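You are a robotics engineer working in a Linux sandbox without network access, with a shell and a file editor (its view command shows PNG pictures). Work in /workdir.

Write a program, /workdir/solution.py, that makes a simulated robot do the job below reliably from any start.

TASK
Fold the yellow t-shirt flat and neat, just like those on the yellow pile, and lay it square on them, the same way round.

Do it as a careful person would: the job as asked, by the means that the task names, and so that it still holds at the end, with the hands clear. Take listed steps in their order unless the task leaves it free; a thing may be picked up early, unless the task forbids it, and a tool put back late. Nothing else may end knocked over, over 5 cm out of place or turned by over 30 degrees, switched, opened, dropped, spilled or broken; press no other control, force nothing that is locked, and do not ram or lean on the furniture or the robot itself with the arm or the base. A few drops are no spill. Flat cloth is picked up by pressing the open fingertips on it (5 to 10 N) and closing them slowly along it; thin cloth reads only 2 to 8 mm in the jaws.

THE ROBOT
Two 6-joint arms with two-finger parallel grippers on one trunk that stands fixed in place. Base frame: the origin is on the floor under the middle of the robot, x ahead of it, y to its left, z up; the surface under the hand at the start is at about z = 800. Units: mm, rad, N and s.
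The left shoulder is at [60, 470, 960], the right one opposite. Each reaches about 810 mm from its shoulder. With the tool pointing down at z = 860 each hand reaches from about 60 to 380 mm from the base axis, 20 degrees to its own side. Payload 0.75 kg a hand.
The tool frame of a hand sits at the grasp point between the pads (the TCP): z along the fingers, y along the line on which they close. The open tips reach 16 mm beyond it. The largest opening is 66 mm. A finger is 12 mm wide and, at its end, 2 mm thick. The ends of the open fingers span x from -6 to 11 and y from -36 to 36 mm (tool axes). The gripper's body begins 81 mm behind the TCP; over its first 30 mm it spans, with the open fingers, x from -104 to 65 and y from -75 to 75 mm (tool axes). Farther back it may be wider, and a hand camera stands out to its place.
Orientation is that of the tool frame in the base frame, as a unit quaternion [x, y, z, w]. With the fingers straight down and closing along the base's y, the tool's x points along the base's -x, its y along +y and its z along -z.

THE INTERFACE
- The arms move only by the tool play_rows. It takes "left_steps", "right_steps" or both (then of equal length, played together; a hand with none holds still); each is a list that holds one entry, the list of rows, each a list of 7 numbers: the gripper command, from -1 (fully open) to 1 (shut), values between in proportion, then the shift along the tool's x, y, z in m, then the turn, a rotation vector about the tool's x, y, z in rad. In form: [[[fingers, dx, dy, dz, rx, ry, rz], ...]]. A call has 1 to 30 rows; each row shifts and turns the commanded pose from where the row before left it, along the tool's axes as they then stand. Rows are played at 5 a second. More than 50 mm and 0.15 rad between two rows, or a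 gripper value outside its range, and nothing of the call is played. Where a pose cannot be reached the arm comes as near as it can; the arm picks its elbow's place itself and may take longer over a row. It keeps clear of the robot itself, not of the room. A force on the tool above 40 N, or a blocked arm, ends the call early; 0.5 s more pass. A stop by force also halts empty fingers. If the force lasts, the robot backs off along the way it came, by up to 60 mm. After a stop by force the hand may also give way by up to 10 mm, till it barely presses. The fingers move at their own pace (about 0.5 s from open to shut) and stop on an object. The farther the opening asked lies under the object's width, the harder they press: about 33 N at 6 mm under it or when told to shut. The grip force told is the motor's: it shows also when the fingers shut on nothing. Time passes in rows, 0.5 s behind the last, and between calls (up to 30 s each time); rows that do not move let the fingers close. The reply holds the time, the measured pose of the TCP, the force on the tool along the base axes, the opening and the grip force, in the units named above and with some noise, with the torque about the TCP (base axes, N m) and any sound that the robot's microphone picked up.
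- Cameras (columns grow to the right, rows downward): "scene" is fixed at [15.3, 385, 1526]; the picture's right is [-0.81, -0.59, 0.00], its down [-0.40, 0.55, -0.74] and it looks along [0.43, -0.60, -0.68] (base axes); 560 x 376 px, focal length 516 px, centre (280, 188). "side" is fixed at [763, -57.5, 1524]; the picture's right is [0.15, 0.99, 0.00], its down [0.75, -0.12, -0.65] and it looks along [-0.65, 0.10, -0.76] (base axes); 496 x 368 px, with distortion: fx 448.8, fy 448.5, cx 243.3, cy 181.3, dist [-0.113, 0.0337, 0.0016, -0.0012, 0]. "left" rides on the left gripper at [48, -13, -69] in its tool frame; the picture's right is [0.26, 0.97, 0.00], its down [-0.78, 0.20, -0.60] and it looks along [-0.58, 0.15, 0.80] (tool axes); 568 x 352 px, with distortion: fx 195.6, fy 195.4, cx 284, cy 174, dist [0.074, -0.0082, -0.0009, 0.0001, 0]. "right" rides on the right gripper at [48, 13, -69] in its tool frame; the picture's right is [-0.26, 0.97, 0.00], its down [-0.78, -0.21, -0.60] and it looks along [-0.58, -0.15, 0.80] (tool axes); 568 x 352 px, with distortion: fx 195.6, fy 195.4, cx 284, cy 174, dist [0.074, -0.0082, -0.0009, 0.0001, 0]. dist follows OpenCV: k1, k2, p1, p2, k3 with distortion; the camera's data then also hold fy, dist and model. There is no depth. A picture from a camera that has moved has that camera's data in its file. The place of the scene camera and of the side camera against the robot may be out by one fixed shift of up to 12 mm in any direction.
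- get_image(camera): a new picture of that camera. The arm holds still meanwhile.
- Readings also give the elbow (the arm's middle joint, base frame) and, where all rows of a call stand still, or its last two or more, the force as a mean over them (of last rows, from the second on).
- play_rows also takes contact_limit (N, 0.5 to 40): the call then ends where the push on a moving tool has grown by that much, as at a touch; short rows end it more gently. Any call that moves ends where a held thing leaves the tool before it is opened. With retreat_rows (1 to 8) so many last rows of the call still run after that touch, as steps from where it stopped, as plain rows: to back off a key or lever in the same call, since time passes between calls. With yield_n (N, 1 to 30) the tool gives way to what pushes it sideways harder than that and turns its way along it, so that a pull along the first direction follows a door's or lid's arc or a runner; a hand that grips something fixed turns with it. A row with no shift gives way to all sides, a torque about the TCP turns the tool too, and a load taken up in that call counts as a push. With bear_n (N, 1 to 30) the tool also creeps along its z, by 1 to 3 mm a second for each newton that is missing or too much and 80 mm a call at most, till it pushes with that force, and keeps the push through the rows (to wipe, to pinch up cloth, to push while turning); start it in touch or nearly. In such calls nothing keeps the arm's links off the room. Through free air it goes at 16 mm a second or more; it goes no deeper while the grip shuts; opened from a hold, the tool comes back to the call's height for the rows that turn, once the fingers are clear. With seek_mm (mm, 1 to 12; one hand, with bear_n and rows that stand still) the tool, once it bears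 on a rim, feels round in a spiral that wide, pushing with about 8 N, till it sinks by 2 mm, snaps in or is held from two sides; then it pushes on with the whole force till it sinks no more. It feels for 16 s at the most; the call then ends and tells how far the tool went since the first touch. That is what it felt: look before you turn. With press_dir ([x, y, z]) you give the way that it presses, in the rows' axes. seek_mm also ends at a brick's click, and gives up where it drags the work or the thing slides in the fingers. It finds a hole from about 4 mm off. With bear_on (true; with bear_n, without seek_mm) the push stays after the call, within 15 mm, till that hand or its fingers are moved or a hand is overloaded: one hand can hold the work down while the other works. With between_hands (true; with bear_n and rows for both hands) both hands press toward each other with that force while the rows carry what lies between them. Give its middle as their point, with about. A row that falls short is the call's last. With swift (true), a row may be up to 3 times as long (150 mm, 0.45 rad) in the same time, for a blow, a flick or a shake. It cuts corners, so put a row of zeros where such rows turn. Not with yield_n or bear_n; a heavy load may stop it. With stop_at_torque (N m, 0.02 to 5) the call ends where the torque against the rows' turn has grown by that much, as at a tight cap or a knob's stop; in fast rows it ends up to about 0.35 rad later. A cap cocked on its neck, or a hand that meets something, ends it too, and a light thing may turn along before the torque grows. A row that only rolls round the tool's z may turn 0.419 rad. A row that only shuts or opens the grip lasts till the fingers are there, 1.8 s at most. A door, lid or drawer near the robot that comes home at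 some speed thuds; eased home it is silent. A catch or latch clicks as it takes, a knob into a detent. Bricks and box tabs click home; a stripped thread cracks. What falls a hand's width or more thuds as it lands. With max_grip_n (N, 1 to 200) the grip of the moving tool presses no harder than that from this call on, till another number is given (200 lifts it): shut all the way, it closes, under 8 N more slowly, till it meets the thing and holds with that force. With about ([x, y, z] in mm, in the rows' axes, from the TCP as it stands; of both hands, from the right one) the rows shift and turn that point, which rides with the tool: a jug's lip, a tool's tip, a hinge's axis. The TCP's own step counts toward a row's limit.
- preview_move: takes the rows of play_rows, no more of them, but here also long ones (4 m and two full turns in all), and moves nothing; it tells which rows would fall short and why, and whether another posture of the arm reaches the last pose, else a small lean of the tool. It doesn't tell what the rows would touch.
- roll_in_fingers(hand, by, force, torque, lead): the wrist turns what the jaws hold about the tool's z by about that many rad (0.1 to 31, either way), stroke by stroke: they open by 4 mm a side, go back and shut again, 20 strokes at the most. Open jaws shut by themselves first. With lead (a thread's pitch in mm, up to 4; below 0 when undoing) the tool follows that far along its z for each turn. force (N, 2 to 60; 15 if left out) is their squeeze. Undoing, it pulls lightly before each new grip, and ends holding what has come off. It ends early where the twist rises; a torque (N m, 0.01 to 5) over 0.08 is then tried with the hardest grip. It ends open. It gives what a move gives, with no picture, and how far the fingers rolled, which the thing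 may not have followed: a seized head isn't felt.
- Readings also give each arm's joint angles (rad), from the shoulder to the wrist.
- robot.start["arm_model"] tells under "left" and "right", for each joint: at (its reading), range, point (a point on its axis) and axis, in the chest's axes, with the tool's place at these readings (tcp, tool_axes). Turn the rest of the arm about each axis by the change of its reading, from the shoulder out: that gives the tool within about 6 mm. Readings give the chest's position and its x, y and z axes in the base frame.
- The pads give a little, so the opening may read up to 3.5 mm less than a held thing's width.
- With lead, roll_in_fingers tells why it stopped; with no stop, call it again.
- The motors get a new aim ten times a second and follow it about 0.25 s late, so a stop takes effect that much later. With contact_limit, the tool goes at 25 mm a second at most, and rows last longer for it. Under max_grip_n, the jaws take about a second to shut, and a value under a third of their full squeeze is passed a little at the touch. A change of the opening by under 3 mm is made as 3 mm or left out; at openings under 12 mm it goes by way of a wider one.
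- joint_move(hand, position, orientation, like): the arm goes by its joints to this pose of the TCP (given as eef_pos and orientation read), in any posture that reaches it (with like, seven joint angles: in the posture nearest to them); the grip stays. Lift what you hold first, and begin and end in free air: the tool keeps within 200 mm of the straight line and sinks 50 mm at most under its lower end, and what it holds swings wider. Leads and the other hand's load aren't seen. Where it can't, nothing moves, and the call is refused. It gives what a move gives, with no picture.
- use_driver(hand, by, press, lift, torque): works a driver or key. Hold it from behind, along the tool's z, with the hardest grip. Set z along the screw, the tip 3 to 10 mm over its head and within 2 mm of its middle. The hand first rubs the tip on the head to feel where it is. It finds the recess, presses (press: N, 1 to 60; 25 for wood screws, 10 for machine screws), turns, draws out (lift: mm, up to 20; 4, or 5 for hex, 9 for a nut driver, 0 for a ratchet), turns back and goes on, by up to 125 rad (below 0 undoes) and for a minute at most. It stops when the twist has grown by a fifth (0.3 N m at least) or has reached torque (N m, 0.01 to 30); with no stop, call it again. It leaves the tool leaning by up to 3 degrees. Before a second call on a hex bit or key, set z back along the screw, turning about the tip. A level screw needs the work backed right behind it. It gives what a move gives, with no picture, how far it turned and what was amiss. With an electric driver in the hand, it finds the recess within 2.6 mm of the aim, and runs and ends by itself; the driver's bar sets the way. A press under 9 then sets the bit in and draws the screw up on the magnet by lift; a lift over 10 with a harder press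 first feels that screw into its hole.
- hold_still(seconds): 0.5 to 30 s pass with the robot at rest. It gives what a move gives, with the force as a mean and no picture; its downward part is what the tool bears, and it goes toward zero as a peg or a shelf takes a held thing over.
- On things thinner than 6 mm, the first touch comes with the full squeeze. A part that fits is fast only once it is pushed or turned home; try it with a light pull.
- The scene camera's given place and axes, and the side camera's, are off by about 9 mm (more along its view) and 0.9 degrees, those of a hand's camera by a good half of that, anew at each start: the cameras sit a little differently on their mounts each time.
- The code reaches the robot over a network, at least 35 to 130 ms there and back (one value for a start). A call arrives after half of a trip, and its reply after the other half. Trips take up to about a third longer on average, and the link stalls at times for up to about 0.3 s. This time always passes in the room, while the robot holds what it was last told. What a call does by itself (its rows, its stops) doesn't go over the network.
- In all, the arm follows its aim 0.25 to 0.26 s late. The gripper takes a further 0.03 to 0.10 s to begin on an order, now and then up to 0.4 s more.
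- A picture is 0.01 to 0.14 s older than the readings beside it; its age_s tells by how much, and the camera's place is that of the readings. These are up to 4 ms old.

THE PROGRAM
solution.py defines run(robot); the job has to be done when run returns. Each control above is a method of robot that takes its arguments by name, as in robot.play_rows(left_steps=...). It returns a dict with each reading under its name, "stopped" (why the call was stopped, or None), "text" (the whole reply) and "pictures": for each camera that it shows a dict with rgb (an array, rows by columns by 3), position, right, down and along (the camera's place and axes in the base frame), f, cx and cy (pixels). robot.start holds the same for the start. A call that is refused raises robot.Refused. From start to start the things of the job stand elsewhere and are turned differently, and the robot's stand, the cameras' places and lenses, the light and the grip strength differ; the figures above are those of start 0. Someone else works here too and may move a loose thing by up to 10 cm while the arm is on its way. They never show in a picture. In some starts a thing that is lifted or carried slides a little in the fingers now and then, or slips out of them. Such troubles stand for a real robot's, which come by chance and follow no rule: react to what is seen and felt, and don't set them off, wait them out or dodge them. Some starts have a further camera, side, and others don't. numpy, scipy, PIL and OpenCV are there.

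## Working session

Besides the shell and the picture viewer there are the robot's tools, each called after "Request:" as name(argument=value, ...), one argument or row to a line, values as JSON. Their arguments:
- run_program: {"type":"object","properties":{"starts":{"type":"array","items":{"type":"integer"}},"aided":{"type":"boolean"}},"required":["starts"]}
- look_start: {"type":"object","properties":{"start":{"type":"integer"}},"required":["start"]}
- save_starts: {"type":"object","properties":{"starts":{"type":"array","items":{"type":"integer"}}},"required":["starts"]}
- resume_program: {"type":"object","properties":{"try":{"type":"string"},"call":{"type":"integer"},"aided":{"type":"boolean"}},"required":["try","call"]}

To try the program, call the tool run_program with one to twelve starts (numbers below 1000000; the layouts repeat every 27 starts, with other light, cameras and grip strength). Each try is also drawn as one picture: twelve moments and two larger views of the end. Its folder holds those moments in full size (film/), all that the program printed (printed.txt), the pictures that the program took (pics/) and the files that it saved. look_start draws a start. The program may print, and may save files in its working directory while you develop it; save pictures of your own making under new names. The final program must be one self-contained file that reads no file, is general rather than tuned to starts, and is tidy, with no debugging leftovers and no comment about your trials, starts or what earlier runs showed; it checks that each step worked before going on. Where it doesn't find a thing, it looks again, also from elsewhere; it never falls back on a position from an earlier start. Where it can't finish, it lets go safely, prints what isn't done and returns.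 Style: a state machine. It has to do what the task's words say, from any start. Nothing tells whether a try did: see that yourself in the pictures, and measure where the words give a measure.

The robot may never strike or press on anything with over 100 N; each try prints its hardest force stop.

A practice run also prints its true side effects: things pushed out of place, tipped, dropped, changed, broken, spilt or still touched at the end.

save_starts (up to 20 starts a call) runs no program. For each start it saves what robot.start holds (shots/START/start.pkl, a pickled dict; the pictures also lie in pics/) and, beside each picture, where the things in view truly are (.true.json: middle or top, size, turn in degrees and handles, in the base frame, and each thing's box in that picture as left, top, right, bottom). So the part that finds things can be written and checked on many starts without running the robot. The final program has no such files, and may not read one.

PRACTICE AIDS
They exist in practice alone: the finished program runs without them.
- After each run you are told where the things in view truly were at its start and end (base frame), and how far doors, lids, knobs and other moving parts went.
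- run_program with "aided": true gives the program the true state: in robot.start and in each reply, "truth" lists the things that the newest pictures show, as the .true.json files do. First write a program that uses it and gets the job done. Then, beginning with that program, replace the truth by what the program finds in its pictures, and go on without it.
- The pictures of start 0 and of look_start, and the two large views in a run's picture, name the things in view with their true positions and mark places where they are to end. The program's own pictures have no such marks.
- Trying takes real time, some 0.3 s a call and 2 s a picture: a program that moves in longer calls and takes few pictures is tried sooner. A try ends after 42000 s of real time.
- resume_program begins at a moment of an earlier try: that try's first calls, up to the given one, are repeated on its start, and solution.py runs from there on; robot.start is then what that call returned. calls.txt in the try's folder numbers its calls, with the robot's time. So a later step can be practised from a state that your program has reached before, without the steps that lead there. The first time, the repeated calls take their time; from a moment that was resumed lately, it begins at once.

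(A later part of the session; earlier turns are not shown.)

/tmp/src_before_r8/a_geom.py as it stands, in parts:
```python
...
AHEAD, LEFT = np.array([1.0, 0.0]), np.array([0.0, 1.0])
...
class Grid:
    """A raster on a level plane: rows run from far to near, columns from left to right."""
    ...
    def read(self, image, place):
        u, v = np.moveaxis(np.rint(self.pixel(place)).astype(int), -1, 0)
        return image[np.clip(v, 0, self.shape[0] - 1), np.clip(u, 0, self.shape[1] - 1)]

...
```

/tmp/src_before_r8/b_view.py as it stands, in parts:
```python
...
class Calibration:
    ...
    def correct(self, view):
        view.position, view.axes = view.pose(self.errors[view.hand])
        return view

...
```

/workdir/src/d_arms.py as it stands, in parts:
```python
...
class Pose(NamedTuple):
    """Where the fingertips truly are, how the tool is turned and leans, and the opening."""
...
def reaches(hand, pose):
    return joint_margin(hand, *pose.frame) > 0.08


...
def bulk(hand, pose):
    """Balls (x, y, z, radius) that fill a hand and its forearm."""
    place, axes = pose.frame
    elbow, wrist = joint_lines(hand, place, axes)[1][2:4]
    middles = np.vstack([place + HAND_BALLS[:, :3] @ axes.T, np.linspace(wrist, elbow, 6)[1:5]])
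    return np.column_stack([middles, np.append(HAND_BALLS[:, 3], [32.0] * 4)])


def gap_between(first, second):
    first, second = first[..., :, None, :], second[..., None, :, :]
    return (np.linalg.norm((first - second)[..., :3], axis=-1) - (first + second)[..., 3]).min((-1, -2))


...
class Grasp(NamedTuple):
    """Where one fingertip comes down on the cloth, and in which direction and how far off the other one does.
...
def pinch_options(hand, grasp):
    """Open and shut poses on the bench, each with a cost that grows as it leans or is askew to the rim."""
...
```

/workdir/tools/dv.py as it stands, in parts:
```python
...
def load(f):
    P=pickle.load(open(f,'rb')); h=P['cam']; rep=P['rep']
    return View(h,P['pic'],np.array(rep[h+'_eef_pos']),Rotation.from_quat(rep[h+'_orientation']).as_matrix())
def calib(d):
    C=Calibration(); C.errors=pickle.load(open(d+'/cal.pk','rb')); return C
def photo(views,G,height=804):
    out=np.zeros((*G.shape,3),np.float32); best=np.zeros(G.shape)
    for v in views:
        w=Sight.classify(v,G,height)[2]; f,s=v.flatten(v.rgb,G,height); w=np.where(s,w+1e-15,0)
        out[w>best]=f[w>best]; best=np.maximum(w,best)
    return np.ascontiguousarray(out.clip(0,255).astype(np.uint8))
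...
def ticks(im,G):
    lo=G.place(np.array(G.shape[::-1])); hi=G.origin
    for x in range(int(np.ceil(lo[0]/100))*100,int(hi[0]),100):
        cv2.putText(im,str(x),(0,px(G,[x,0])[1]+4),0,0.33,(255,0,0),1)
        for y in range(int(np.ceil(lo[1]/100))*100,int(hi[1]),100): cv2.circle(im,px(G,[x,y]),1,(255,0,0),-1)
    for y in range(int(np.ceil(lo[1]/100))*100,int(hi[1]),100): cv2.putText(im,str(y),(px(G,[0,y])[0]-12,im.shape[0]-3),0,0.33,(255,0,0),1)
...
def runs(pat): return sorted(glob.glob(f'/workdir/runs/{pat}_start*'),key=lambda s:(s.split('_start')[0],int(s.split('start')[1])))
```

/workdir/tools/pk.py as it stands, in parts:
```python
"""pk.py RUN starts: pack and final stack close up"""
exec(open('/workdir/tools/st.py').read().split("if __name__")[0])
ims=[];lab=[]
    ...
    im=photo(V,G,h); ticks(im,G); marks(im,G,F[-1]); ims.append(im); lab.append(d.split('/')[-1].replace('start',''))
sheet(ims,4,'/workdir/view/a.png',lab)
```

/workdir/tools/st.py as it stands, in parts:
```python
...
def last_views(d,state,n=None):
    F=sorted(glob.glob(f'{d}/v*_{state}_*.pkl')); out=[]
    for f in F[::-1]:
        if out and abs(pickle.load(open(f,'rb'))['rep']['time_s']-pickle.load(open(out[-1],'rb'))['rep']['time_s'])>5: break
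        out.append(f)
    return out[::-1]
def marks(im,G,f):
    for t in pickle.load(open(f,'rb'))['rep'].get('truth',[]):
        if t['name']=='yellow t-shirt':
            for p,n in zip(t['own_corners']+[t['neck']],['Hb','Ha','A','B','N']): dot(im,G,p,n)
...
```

```bash
cd /workdir; export OMP_NUM_THREADS=1; ls runs/031_start86 | tr '\n' ' '; cat tools/pk.py; cat > tools/sk.py <<'E'
"""sk.py RUN [start]: side peeks, hang views and final of a stack"""
exec(open('/workdir/tools/st.py').read().split("if __name__")[0])
import glob
rows=[]
for R in sys.argv[1].split(','):
  for d in runs(R):
    if len(sys.argv)>2 and d.split('start')[-1] not in sys.argv[2].split(','): continue
    row=[]; S=400
    def fit(im):
        s=S/max(im.shape[:2]); im=cv2.resize(im,None,fx=s,fy=s,interpolation=cv2.INTER_CUBIC); o=np.zeros((S,S,3),np.uint8); o[:im.shape[0],:im.shape[1]]=im[:S,:S]; return o
    def raw(f): return pickle.load(open(f,'rb'))['pic']['rgb'][...,::-1].astype(np.uint8)
    for f in sorted(glob.glob(d+'/k*_stack*'))[-4:]: row.append(fit(cv2.imread(f)[50:350,80:380]))
    for f in sorted(glob.glob(d+'/v*_stack*'))[-2:]: row.append(fit(raw(f)[:,108:460]))
    F=last_views(d,'inspect'); C=calib(d)
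    if F:
        V=[C.correct(load(f)) for f in F]; G=Grid(230,600,-360,10,1.0); im=photo(V,G,868); ticks(im,G); marks(im,G,F[-1]); row.append(fit(im[...,::-1].copy()))
        row.append(fit(raw(F[0])[0:230,170:400]))
    while len(row)%4: row.append(np.zeros((S,S,3),np.uint8))
    for i in range(0,len(row),4):
        r=np.hstack(row[i:i+4]).copy(); cv2.putText(r,d.split('/')[-1],(4,18),0,.7,(0,0,255),2); rows.append(r)
cv2.imwrite('/workdir/view/a.png',np.vstack(rows))
E
python3 tools/sk.py 031
```

```text
cal.pk calls.txt film film.png k114_fold_half_side.png k116_fold_half_side.png k120_fold_half_side.png k156_stack_side.png k160_stack_side.png k162_stack_side.png k166_stack_side.png log.txt pics printed.txt s109_fold_half.pk s121_check_pack.pk s127_fetch_pile.pk s151_stack.pk s167_inspect.pk s173_clear_pile.pk solution.py v034_fold_half_left.pkl v035_fold_half_right.pkl v036_check_pack_left.pkl v037_check_pack_right.pkl v038_check_pack_left.pkl v039_check_pack_right.pkl v040_fetch_pile_right.pkl v041_fetch_pile_right.pkl v042_fetch_pile_right.pkl v043_fetch_pile_right.pkl v044_fetch_pile_right.pkl v045_fetch_pile_right.pkl v046_fetch_pile_right.pkl v047_fetch_pile_right.pkl v048_stack_left.pkl v049_stack_right.pkl v050_inspect_right.pkl v051_inspect_right.pkl v052_inspect_right.pkl """pk.py RUN starts: pack and final stack close up"""
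exec(open('/workdir/tools/st.py').read().split("if __name__")[0])
ims=[];lab=[]
for st,box,h in (('check_pack',(290,590,-60,270),815),('inspect',(250,560,-360,-30),865)):
  for d in runs(sys.argv[1]):
    if sys.argv[2]!='all' and d.split('start')[1].split('_')[0] not in sys.argv[2].split(','): continue
    F=last_views(d,st)
    if not F: continue
    C=calib(d); V=[C.correct(load(f)) for f in F]; G=Grid(*box,0.8)
    im=photo(V,G,h); ticks(im,G); marks(im,G,F[-1]); ims.append(im); lab.append(d.split('/')[-1].replace('start',''))
sheet(ims,4,'/workdir/view/a.png',lab)
```

View /workdir/view/a.png

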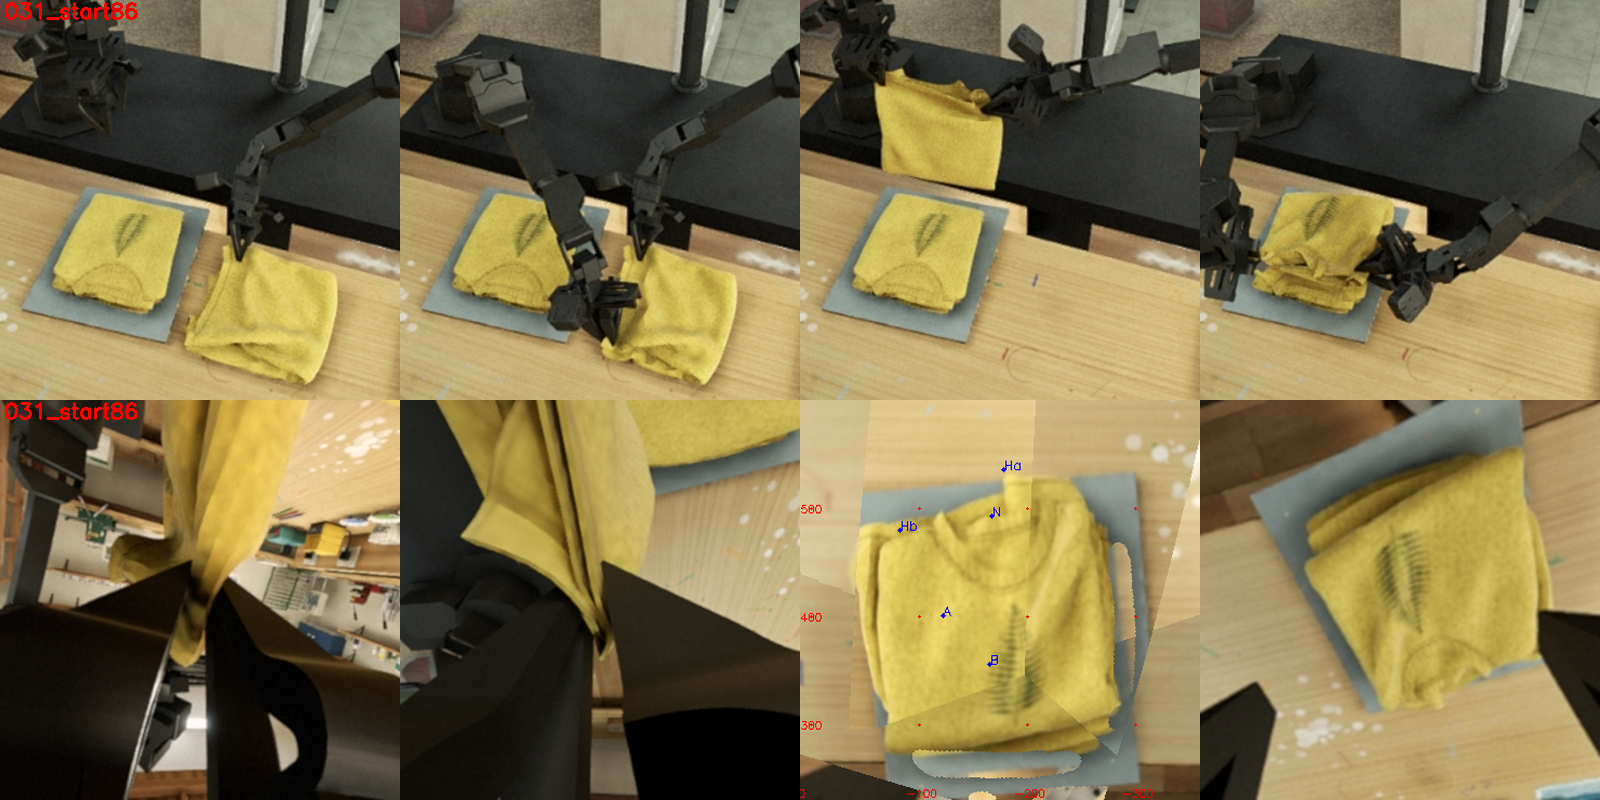

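View /workdir/runs/031_start86/film.png

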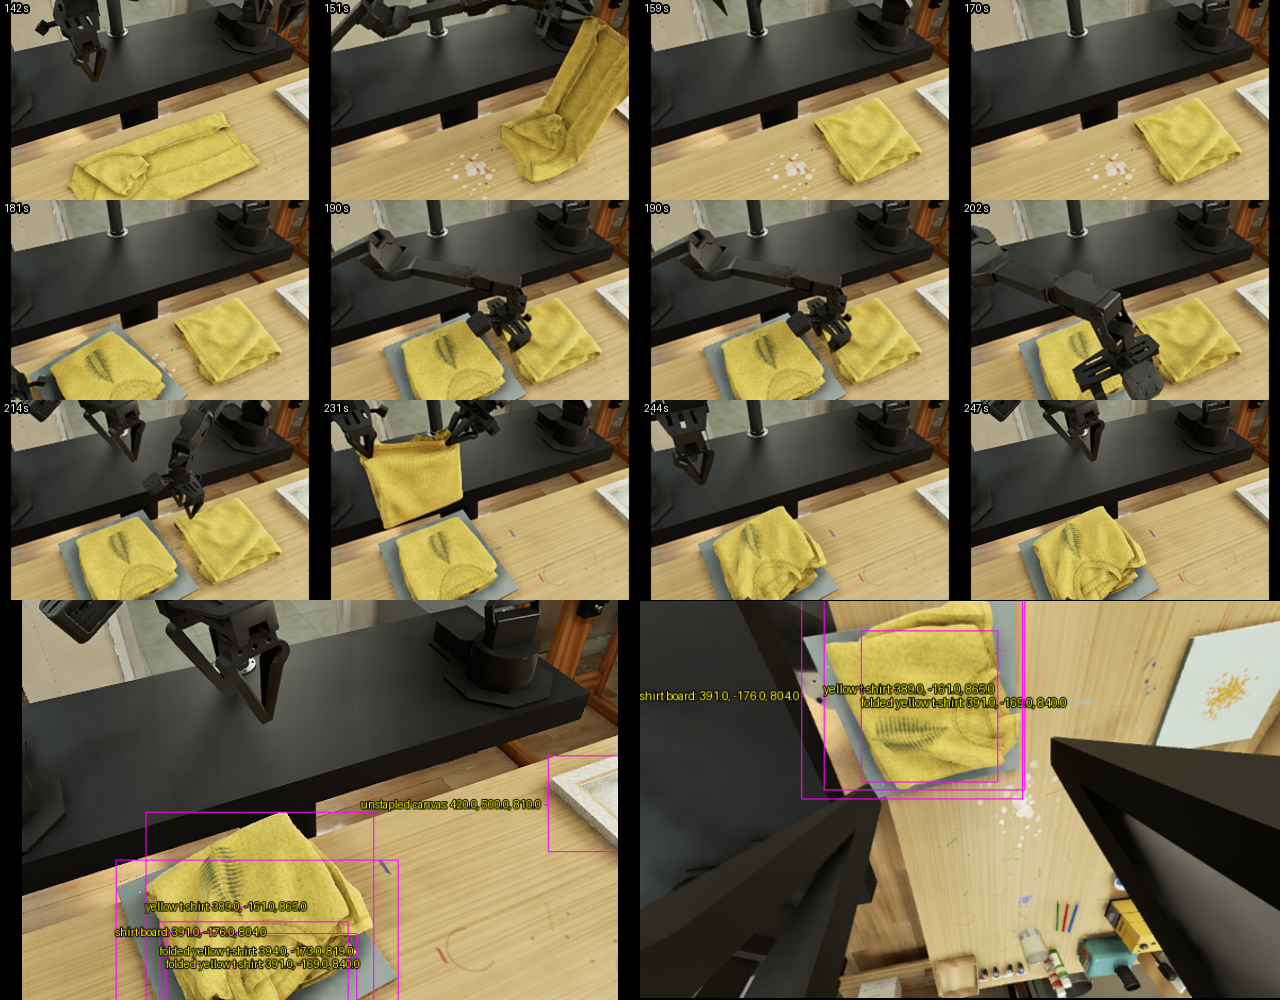

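```bash
cd /workdir; sed -n '/== stack/,/== inspect/p' runs/031_start86/log.txt | cut -c1-170; ls runs/031_start86/pics | tail -20; cat runs/031_start86/pics/$(ls runs/031_start86/pics | grep side.json | tail -1); cat tools/hang.py; cat src/b_view.py | sed -n 1,75p
```

```text
== stack call 151 t 211.5
   truth [[358, 9, 810], [480, -4, 815], [381, 86, 805], [469, 110, 815]] neck [441.0, 5.0, 802.0] top 848.0 corners [[336, 226, 821], [322, 4, 823], [541, 14, 824], [533
   board truth [391.0, -176.0, 804.0] 5.0 top [391.0, -169.0, 840.0] -83.0 seen (array([ 392. , -178.9]), 4)
  #152 rows=7 t=213.8 dt=2.3 wall=501
      l [330, 34, 849, -89, 8, 0] err=[-0.6 -0.8  2.9] F=[0.2 1.1 0.8] open=61.6   
  #153 rows=3 t=214.9 dt=1.1 wall=514
      l [329, 36, 796, -89, 8, 0] err=[ 1.9 -3.3  8.3] F=[-0.5  1.3 15.9] open=61.6   
  #154 rows=10 t=217.5 dt=2.6 wall=589
      l [366, 36, 795, -89, 21, 0] err=[-0.1 -5.1 10.1] F=[-1.5 -1.   6.8] open=7.2   
  #155 rows=6 t=219.3 dt=1.8 wall=640
      l [340, 35, 819, -89, 46, 0] err=[ 1.8 -0.4  2. ] F=[ 1.4 -3.2 -2.3] open=6.8   
      peek truth [[348, 16, 814], [473, -6, 814], [375, 84, 806], [465, 107, 815]] neck [436.0, 5.0, 802.0] top 848.0
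  #157 rows=6 t=221.1 dt=1.8 wall=688
      l [340, 35, 819, -89, 46, 0] err=[0.8 0.3 2.3] F=[ 1.3 -3.  -2.2] open=6.8
      r [515, 7, 853, 1, 19, 10] err=[0.8 1.5 7.7] F=[-1.1 -2.1  0.3] open=62.0   
  #158 rows=3 t=222.3 dt=1.2 wall=719
      l [340, 35, 819, -89, 46, 0] err=[0.5 1.  2. ] F=[ 0.4 -0.1  0.2] open=6.8
      r [513, 5, 800, 1, 18, 8] err=[1.5 1.6 6.6] F=[0.8 1.9 1. ] open=62.0   
  #159 rows=10 t=224.8 dt=2.5 wall=790
      l [340, 35, 819, -89, 46, 0] err=[-0.1  1.3  1.4] F=[ 1.2 -1.  -0.1] open=6.8
      r [510, 39, 785, 1, 18, 21] err=[ 6.8  5.5 17.4] F=[ 3.3  1.7 13.1] open=6.0   
      peek truth [[347, 18, 813], [488, 21, 818], [374, 83, 806], [462, 107, 820]] neck [447.0, 21.0, 809.0] top 848.0
  #161 rows=28 t=231.1 dt=6.3 wall=1028
      l [252, -104, 1077, -83, 7, -62] err=[-0.8  1.8  2.8] F=[-1.5  2.6 -1.2] open=6.8
      r [272, -271, 1099, -83, -3, 0] err=[0.8 1.3 3. ] F=[1.6 4.2 1.2] open=4.8   
      peek truth [[251, -121, 1096], [248, -242, 1127], [255, -136, 1021], [279, -190, 976]] neck [239.0, -204.0, 1100.0] top 1134.0
  #165 rows=21 t=236.2 dt=5.1 wall=1335
      l [451, -80, 875, -2, 7, -62] err=[0.6 0.4 5.3] F=[-2.7  3.8  1. ] open=6.8
      r [492, -246, 887, -83, -29, -2] err=[0.5 2.4 1.9] F=[-8.  -3.5 -1. ] open=4.8   
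      peek truth [[475, -89, 883], [481, -212, 924], [402, -123, 873], [357, -165, 860]] neck [458.0, -177.0, 907.0] top 924.0
  #167 rows=8 t=238.5 dt=2.3 wall=1414
      l [464, 21, 953, -2, 7, -62] err=[0.8 1.3 3. ] F=[ 4.1 -1.9 -1.5] open=23.6
      r [548, -239, 981, -83, 0, 0] err=[1.3 1.6 3.5] F=[7.6 3.4 2.8] open=29.8   
== inspect call 167 t 238.5
180_right.json
180_right.png
186_side.json
186_side.png
190_side.json
190_side.png
193_side.json
193_side.png
194_left.json
194_left.png
195_right.json
195_right.png
197_side.json
197_side.png
200_right.json
200_right.png
203_right.json
203_right.png
205_right.json
205_right.png
{"position": [981.6, 219.8, 1734.7], "right": [-0.3227, 0.9465, 0.0], "down": [0.6789, 0.2315, -0.6967], "along": [-0.6595, -0.2249, -0.7173], "f": 450.4, "cx": 243.3, "cy": 181.3, "fy": 450.2, "dist": [-0.113, 0.0337, 0.0016, -0.0012, 0], "model": "radial", "age_s": 0.048}"""hang.py dirs...: side picture of the hanging pack, rectified onto the plane through both hands"""
exec(open('/workdir/tools/dv.py').read())
import json,re
ims=[];lab=[]
for d in sys.argv[1:]:
    T=open(d+'/log.txt').read().split('== stack')[-1]
    for m in re.finditer(r'#(\d+) rows.*?\n\s+l (\[.*?\]) err=\[(.*?)\].*?\n\s+r (\[.*?\]) err=\[(.*?)\]',T):
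        l,r=(np.array(eval(m.group(i))[:3])+np.array(m.group(i+1).split(),float) for i in (2,4))
        if l[2]<1040 or eval(m.group(2))[0]>420 or l[1]>100: continue
        K=glob.glob(f'{d}/k{int(m.group(1))+1:03d}_stack_*.png')
        if not K: continue
        im=cv2.imread(K[0]); cam=K[0].split('_')[-1][:-4]
        pic=json.load(open(sorted(glob.glob(f'{d}/pics/*_{cam}.json'))[-1]))
        v=View.__new__(View); v.picture=pic; v.position=np.array(pic['position']); v.axes=np.column_stack([pic[k] for k in('right','down','along')]); v.rgb=im
        a=(l-r)*(1,1,0); a/=np.linalg.norm(a); c=(l+r)/2
        S,Z=np.meshgrid(np.arange(180,-180,-.7),np.arange(70,-260,-.7)); P=c+S[...,None]*a+Z[...,None]*np.array([0,0,1.])
        u,w,_=v.project(P); o=cv2.remap(im,u.astype('f'),w.astype('f'),cv2.INTER_CUBIC)
        for s in range(-150,151,50):
            for z in range(-250,51,50): cv2.circle(o,(int((180-s)/.7),int((70-z)/.7)),2,(0,0,255),-1)
        for p in (l,r): cv2.circle(o,(int((180-(p-c)@a)/.7),int((70-(p-c)[2])/.7)),5,(255,0,0),2)
        ims.append(o); lab.append(d[-10:]); break
sheet(ims,4,'/workdir/view/a.png',lab)


# ---------------------------------------------------------------- cameras

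class View:
    """A picture from a hand's camera, with the pose that the motors told for it."""

    def __init__(self, hand, picture, place, axes):
        self.hand, self.picture, self.tool = hand, picture, axes
        self.lines = joint_lines(hand, place, axes)
        self.told = np.array(picture['position'], float), np.column_stack([picture[k] for k in ('right', 'down', 'along')])
        self.position, self.axes = self.told
        self.rgb = np.asarray(picture['rgb'], np.float32)

    def pose(self, errors):
        """The camera's pose under six joint offsets and the turn and shift of its mount."""
        position, rotation = displaced(self.lines, errors[:6], self.told[0] + self.tool @ errors[9:])
        return position, rotation @ turn(self.tool @ errors[6:9]) @ self.told[1]

    def project(self, points):
        x, y, z = np.moveaxis((points - self.position) @ self.axes, -1, 0)
        x, y = x / np.maximum(z, 1e-3), y / np.maximum(z, 1e-3)
        seen = (z > 1) & (x * x + y * y < 3.2)
        r2 = np.minimum(x * x + y * y, 4.0)
        k1, k2, p1, p2, k3 = self.picture.get('dist', np.zeros(5))
        k = 1 + r2 * (k1 + r2 * (k2 + r2 * k3))
        x, y = x * k + 2 * p1 * x * y + p2 * (r2 + 2 * x * x), y * k + p1 * (r2 + 2 * y * y) + 2 * p2 * x * y
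        u = self.picture['cx'] + self.picture['f'] * x
        v = self.picture['cy'] + self.picture.get('fy', self.picture['f']) * y
        return u, v, seen & (u >= 1) & (u <= self.rgb.shape[1] - 2) & (v >= 1) & (v <= self.rgb.shape[0] - 2)

    def flatten(self, image, grid, height=TABLE):
        """The image as it falls on a level plane, and where it does."""
        u, v, seen = self.project(np.dstack([grid.places, np.full(grid.shape, height)]))
        u, v = (np.where(seen, w, -9).astype(np.float32) for w in (u, v))
        return cv2.remap(image.astype(np.float32), u, v, cv2.INTER_LINEAR), seen

    def rays(self, places, height=TABLE):
        return (np.column_stack([places, np.full(len(places), height)]) - self.position) @ self.axes


def landing(position, axes, rays, height=TABLE):
    rays = rays @ axes.T
    return position[:2] + rays[:, :2] * (height - position[2]) / rays[:, 2:]


class Calibration:
    """The offsets of each arm's joints and camera, found by making pictures of the bench agree."""

    SPREAD = np.array([1.0, 0.5, 0.5, 2.2, 1.8, 2.5, 0.35, 0.35, 0.35, 3.0, 3.0, 3.0])
    GRID = Grid(250, 830, -800, 480, 2.5)
    PATCH = 13

    def __init__(self):
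        self.errors = {hand: np.zeros(12) for hand in HANDS}

    def correct(self, view):
        view.position, view.axes = view.pose(self.errors[view.hand])
        return view

    def true_pose(self, hand, place, axes):
        place, rotation = displaced(joint_lines(hand, place, axes), self.errors[hand][:6], place)
        return place, rotation @ axes

    def motor_pose(self, hand, place, axes):
        place, rotation = displaced(joint_lines(hand, place, axes), -self.errors[hand][:6], place)
        return place, rotation @ axes

    def texture(self, view):
        """The bench's grain and marks seen from above, without cloth and fingers."""
        smooth = cv2.GaussianBlur(view.rgb, (0, 0), 1.5) + 2
        foreign = (smooth[..., 2] < 0.53 * smooth[..., 1]) | (smooth.max(-1) < 70)
        foreign = morph(morph(foreign, cv2.MORPH_OPEN, 3), cv2.MORPH_DILATE, 6)
        tone = np.log(view.rgb[..., 1] + 5) + np.log(view.rgb[..., 2] + 5)
        flat, seen = view.flatten(np.dstack([tone, foreign]), self.GRID)
```

```bash
cd /workdir; export OMP_NUM_THREADS=1; python3 tools/hang.py runs/031_start86 runs/027_start86; cp view/a.png view/b.png; ls runs/031_start86/film; python3 - <<'E'
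import cv2,glob,numpy as np
F=sorted(glob.glob('/workdir/runs/031_start86/film/*'))
print([(f.split('/')[-1],cv2.imread(f).shape) for f in F if f.endswith('png')])
b=cv2.imread('/workdir/view/b.png')[:, :1030]
ks=[cv2.resize(cv2.imread(f)[y:y+130,x:x+130],(515,515),interpolation=cv2.INTER_CUBIC) for f,x,y in (('/workdir/runs/031_start86/k156_stack_side.png',205,210),('/workdir/runs/031_start86/k160_stack_side.png',205,210),('/workdir/runs/031_start86/k166_stack_side.png',115,175))]
top=np.zeros((b.shape[0],1545,3),np.uint8); top[:,:b.shape[1]]=b
cv2.imwrite('/workdir/view/a.png',np.vstack([top,np.hstack(ks)]))
E
```

```text
00_142s.png
01_151s.png
02_159s.png
03_170s.png
04_181s.png
05_190s.png
06_190s.png
07_202s.png
08_214s.png
09_231s.png
10_244s.png
11_247s.png
[('00_142s.png', (400, 640, 3)), ('01_151s.png', (400, 640, 3)), ('02_159s.png', (400, 640, 3)), ('03_170s.png', (400, 640, 3)), ('04_181s.png', (400, 640, 3)), ('05_190s.png', (400, 640, 3)), ('06_190s.png', (400, 640, 3)), ('07_202s.png', (400, 640, 3)), ('08_214s.png', (400, 640, 3)), ('09_231s.png', (400, 640, 3)), ('10_244s.png', (400, 640, 3)), ('11_247s.png', (400, 640, 3))]
```

View /workdir/view/a.png

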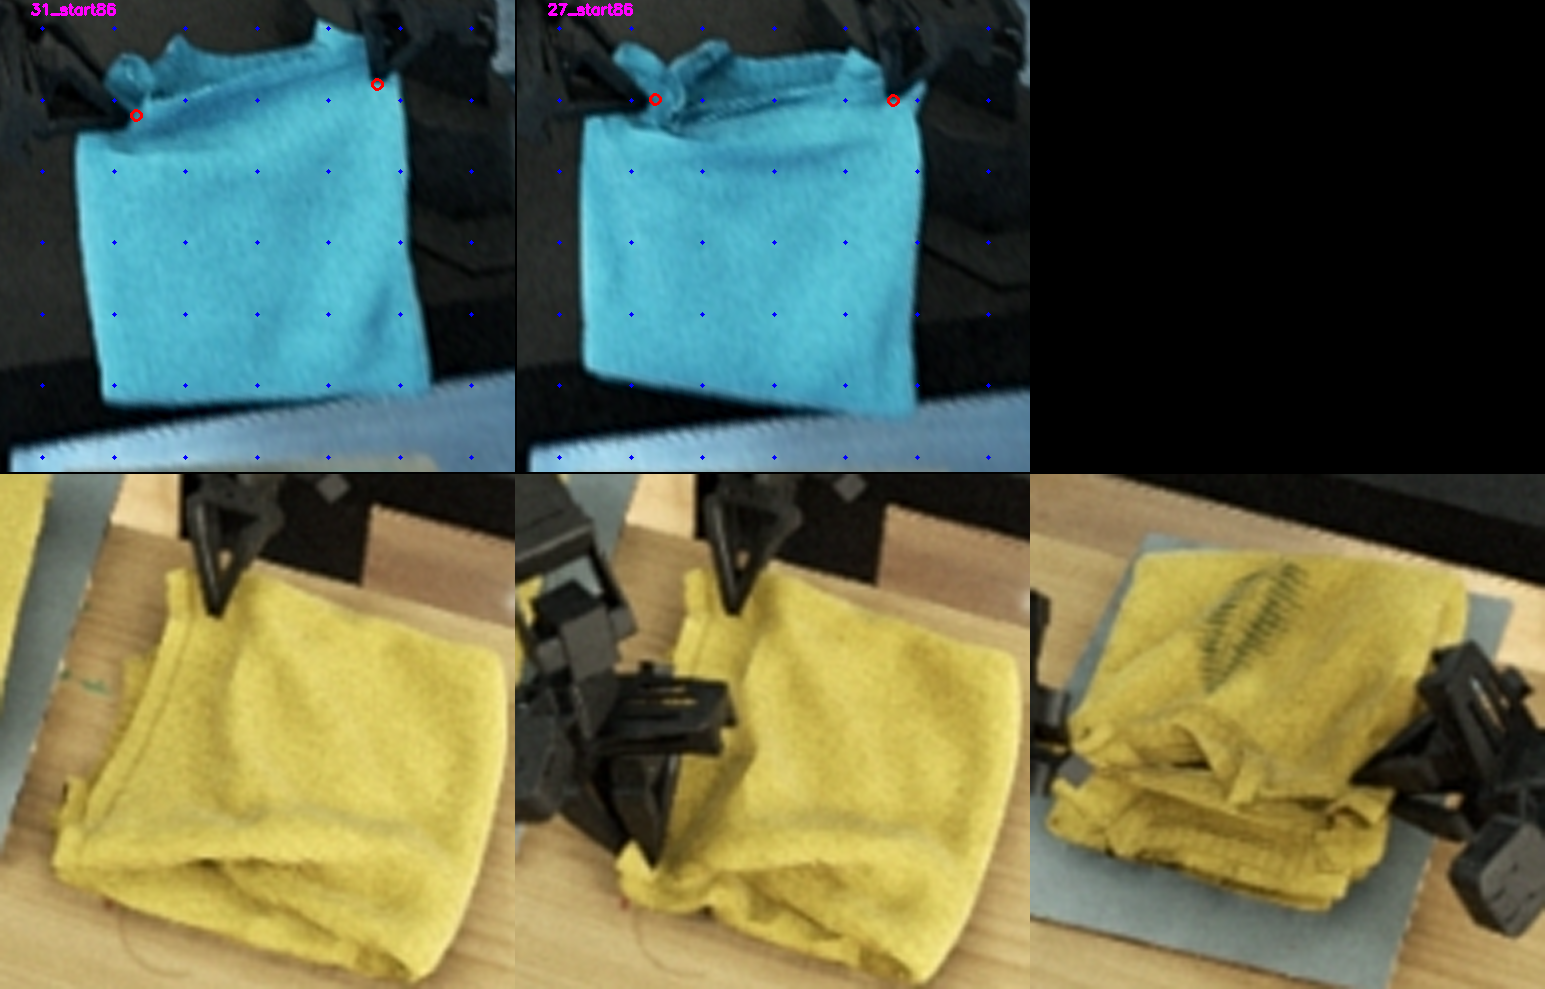

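```bash
cd /workdir; export OMP_NUM_THREADS=1; sed -n 60,127p src/a_geom.py; cat > /tmp/t1.py <<'E'
exec(''.join(open('/workdir/src/'+f).read() for f in ('a_geom.py','b_view.py','c_sight.py','d_arms.py')))
np.set_printoptions(precision=0,suppress=True,linewidth=200)
for dx in (0,45,95):
  xl,xr,y=355+dx,513+dx,35
  way=-LEFT
  for ask in (0,):
    ol=pinch_options('left',Grasp(np.array([xl,y]),way,0,62.,(ask,ask),(8.,21.),-7.))
    orr=pinch_options('right',Grasp(np.array([xr,y]),way,0,62.,(0,20),(8.,21.),-7.))
    print(dx,'left opts',[(o[0],np.array(o[2][:6])) for o in ol[:2]], 'low', (bulk('left',ol[0][1])[:4,2]-bulk('left',ol[0][1])[:4,3]).min())
    orr.sort(key=lambda o:o[0]); print('  right',[(o[0],np.array(o[1][:6])) for o in orr[:2]])
    r=orr[0]
    for z in (820,835):
      for yaw in (0,-20,-45):
        row=[]
        for lx,ly in ((30,0),(45,0),(55,0),(30,-30),(45,-30),(20,-50),(0,-60),(40,-50)):
            p=Pose(xl,y+7,z,yaw,lx,ly,0); b=bulk('left',p)
            row.append('%4d/%3d%s'%(min(gap_between(b,bulk('right',q)) for q in r[1:]),(b[:6,2]-b[:6,3]).min()-800,'' if reaches('left',p) else 'X'))
        print('   z',z,'yaw',yaw,*row)
E
python3 /tmp/t1.py
```

```text
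    cosine = (wrist @ wrist - UPPER_ARM ** 2 - FOREARM ** 2) / (2 * UPPER_ARM * FOREARM)
    if abs(cosine) > 1:
        return None
    elbow = np.arccos(cosine)
    shoulder = np.arctan2(out, wrist[2]) - np.arctan2(FOREARM * np.sin(elbow), UPPER_ARM + FOREARM * cosine)
    m = Rotation.from_euler('ZY', [waist, shoulder + elbow]).as_matrix().T @ axes
    roll, pitch, spin = np.arctan2(m[1, 2], m[0, 2]), np.arccos(np.clip(m[2, 2], -1, 1)), np.arctan2(m[2, 1], -m[2, 0])
    if abs(roll) > np.pi / 2 + 0.6:
        roll, pitch, spin = roll - np.sign(roll) * np.pi, -pitch, spin - np.sign(spin) * np.pi
    return np.array([waist, shoulder - CRANK, elbow + CRANK, roll, pitch, spin])


def joint_margin(hand, place, axes):
    q = joint_angles(hand, place, axes)
    return -1.0 if q is None else float(np.minimum(q - JOINT_LOW, JOINT_HIGH - q).min())


def joint_lines(hand, place, axes):
    """The direction of each joint's axis and a point on it."""
    q = joint_angles(hand, place, axes)
    if q is None:
        return np.zeros((6, 3)), np.zeros((6, 3))
    out = np.array([np.cos(q[0]), np.sin(q[0]), 0.0])
    across, base = np.cross(UP, out), SHOULDER[hand]
    elbow = base + UPPER_ARM * (out * np.sin(q[1] + CRANK) + UP * np.cos(q[1] + CRANK))
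    fore = out * np.sin(q[1] + q[2]) + UP * np.cos(q[1] + q[2])
    wrist = elbow + FOREARM * fore
    pitch = Rotation.from_rotvec(fore * q[3]).apply(across)
    return np.array([UP, across, across, fore, pitch, axes[:, 2]]), np.array([base, base, elbow, wrist, wrist, wrist])


def displaced(lines, offsets, place):
    """Where joint offsets (degrees) carry a point of the hand, and how they turn the hand."""
    rotation = np.eye(3)
    for step, point in zip(turn(lines[0] * offsets[:, None])[::-1], lines[1][::-1]):
        place, rotation = point + step @ (place - point), step @ rotation
    return place, rotation


class Grid:
    """A raster on a level plane: rows run from far to near, columns from left to right."""

    def __init__(self, near, far, right, left, step):
        self.origin, self.step = np.array([far, left], float), step
        self.shape = (int((far - near) / step), int((left - right) / step))
        self.places = self.place(np.stack(np.indices(self.shape)[::-1], -1))

    def place(self, pixel):
        return self.origin - np.asarray(pixel, float)[..., ::-1] * self.step

    def pixel(self, place):
        return ((self.origin - np.asarray(place, float)[..., :2]) / self.step)[..., ::-1]

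    def read(self, image, place):
        u, v = np.moveaxis(np.rint(self.pixel(place)).astype(int), -1, 0)
        return image[np.clip(v, 0, self.shape[0] - 1), np.clip(u, 0, self.shape[1] - 1)]

    def fill(self, polygon):
        image = np.zeros(self.shape, np.uint8)
        return cv2.fillPoly(image, [np.rint(self.pixel(polygon) * 8).astype(np.int32)], 1, shift=3) > 0


def disc(radius):
    return cv2.getStructuringElement(cv2.MORPH_ELLIPSE, (2 * int(radius) + 1,) * 2)


def morph(mask, operation, radius):
    return cv2.morphologyEx(mask.astype(np.uint8), operation, disc(radius)) > 0
0 left opts [(0.0, array([358.,  42., 800.,   0.,  -0.,  21.])), (6.0, array([363.,  42., 801.,   0.,   6.,  21.]))] low 863.4871519727955
  right [(24.0, array([524.,   4., 809.,   0.,  24.,   8.])), (30.0, array([524.,   4., 810.,   0.,  30.,   8.]))]
   z 820 yaw 0   25/ 44   56/ 21   76/  4   64/ 34   75/ 12X   61/ 15   48/  0   76/  0
   z 820 yaw -20   14/ 46   48/ 23   73/  6   64/ 28   75/  7   54/ 19   31/  2   76/ -4
   z 820 yaw -45   21/ 51   56/ 31   76/ 15   55/ 25   75/  6   64/  9   30/  8   76/-10
   z 835 yaw 0   22/ 59   53/ 36   75/ 19   67/ 49   75/ 27X   62/ 30   44/ 14   75/ 15
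   z 835 yaw -20    9/ 61   45/ 38   70/ 21   60/ 43   75/ 22   58/ 34   31/ 17   75/ 10
   z 835 yaw -45   18/ 66   50/ 46   72/ 30   52/ 40   75/ 21   65/ 24   34/ 23   75/  4
45 left opts [(12.0, array([411.,  42., 802.,   0.,  12.,  21.])), (18.0, array([410.,  41., 803.,   0.,  18.,  21.]))] low 853.9365349519366
  right [(36.0, array([568.,   4., 810.,   0.,  36.,   8.])), (42.0, array([568.,   4., 811.,   0.,  42.,   8.]))]
   z 820 yaw 0   -2/ 44   20/ 21   41/  4   49/ 34   64/ 12X   48/ 15   39/  0   64/  0
   z 820 yaw -20  -23/ 46    7/ 23   31/  6   41/ 28   60/  7   41/ 19   23/  2   64/ -4
   z 820 yaw -45  -20/ 51   14/ 31   38/ 15   23/ 25   50/  6   49/  9   19/  8   64/-10
   z 835 yaw 0   -3/ 59   19/ 36   39/ 19   55/ 49   65/ 27X   51/ 30   37/ 14   65/ 15
   z 835 yaw -20  -25/ 61    6/ 38   29/ 21   40/ 43   58/ 22   47/ 34   24/ 17   65/ 10
   z 835 yaw -45  -23/ 66   13/ 46   32/ 30   23/ 40   48/ 21   56/ 24   26/ 23   65/  4
95 left opts [(30.0, array([460.,  41., 805.,   0.,  30.,  21.])), (36.0, array([459.,  41., 806.,   0.,  36.,  21.]))] low 833.5030957431042
  right []Traceback (most recent call last):
  File "/tmp/t1.py", line 11, in <module>
    r=orr[0]
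      ~~~^^^
IndexError: list index out of range
```

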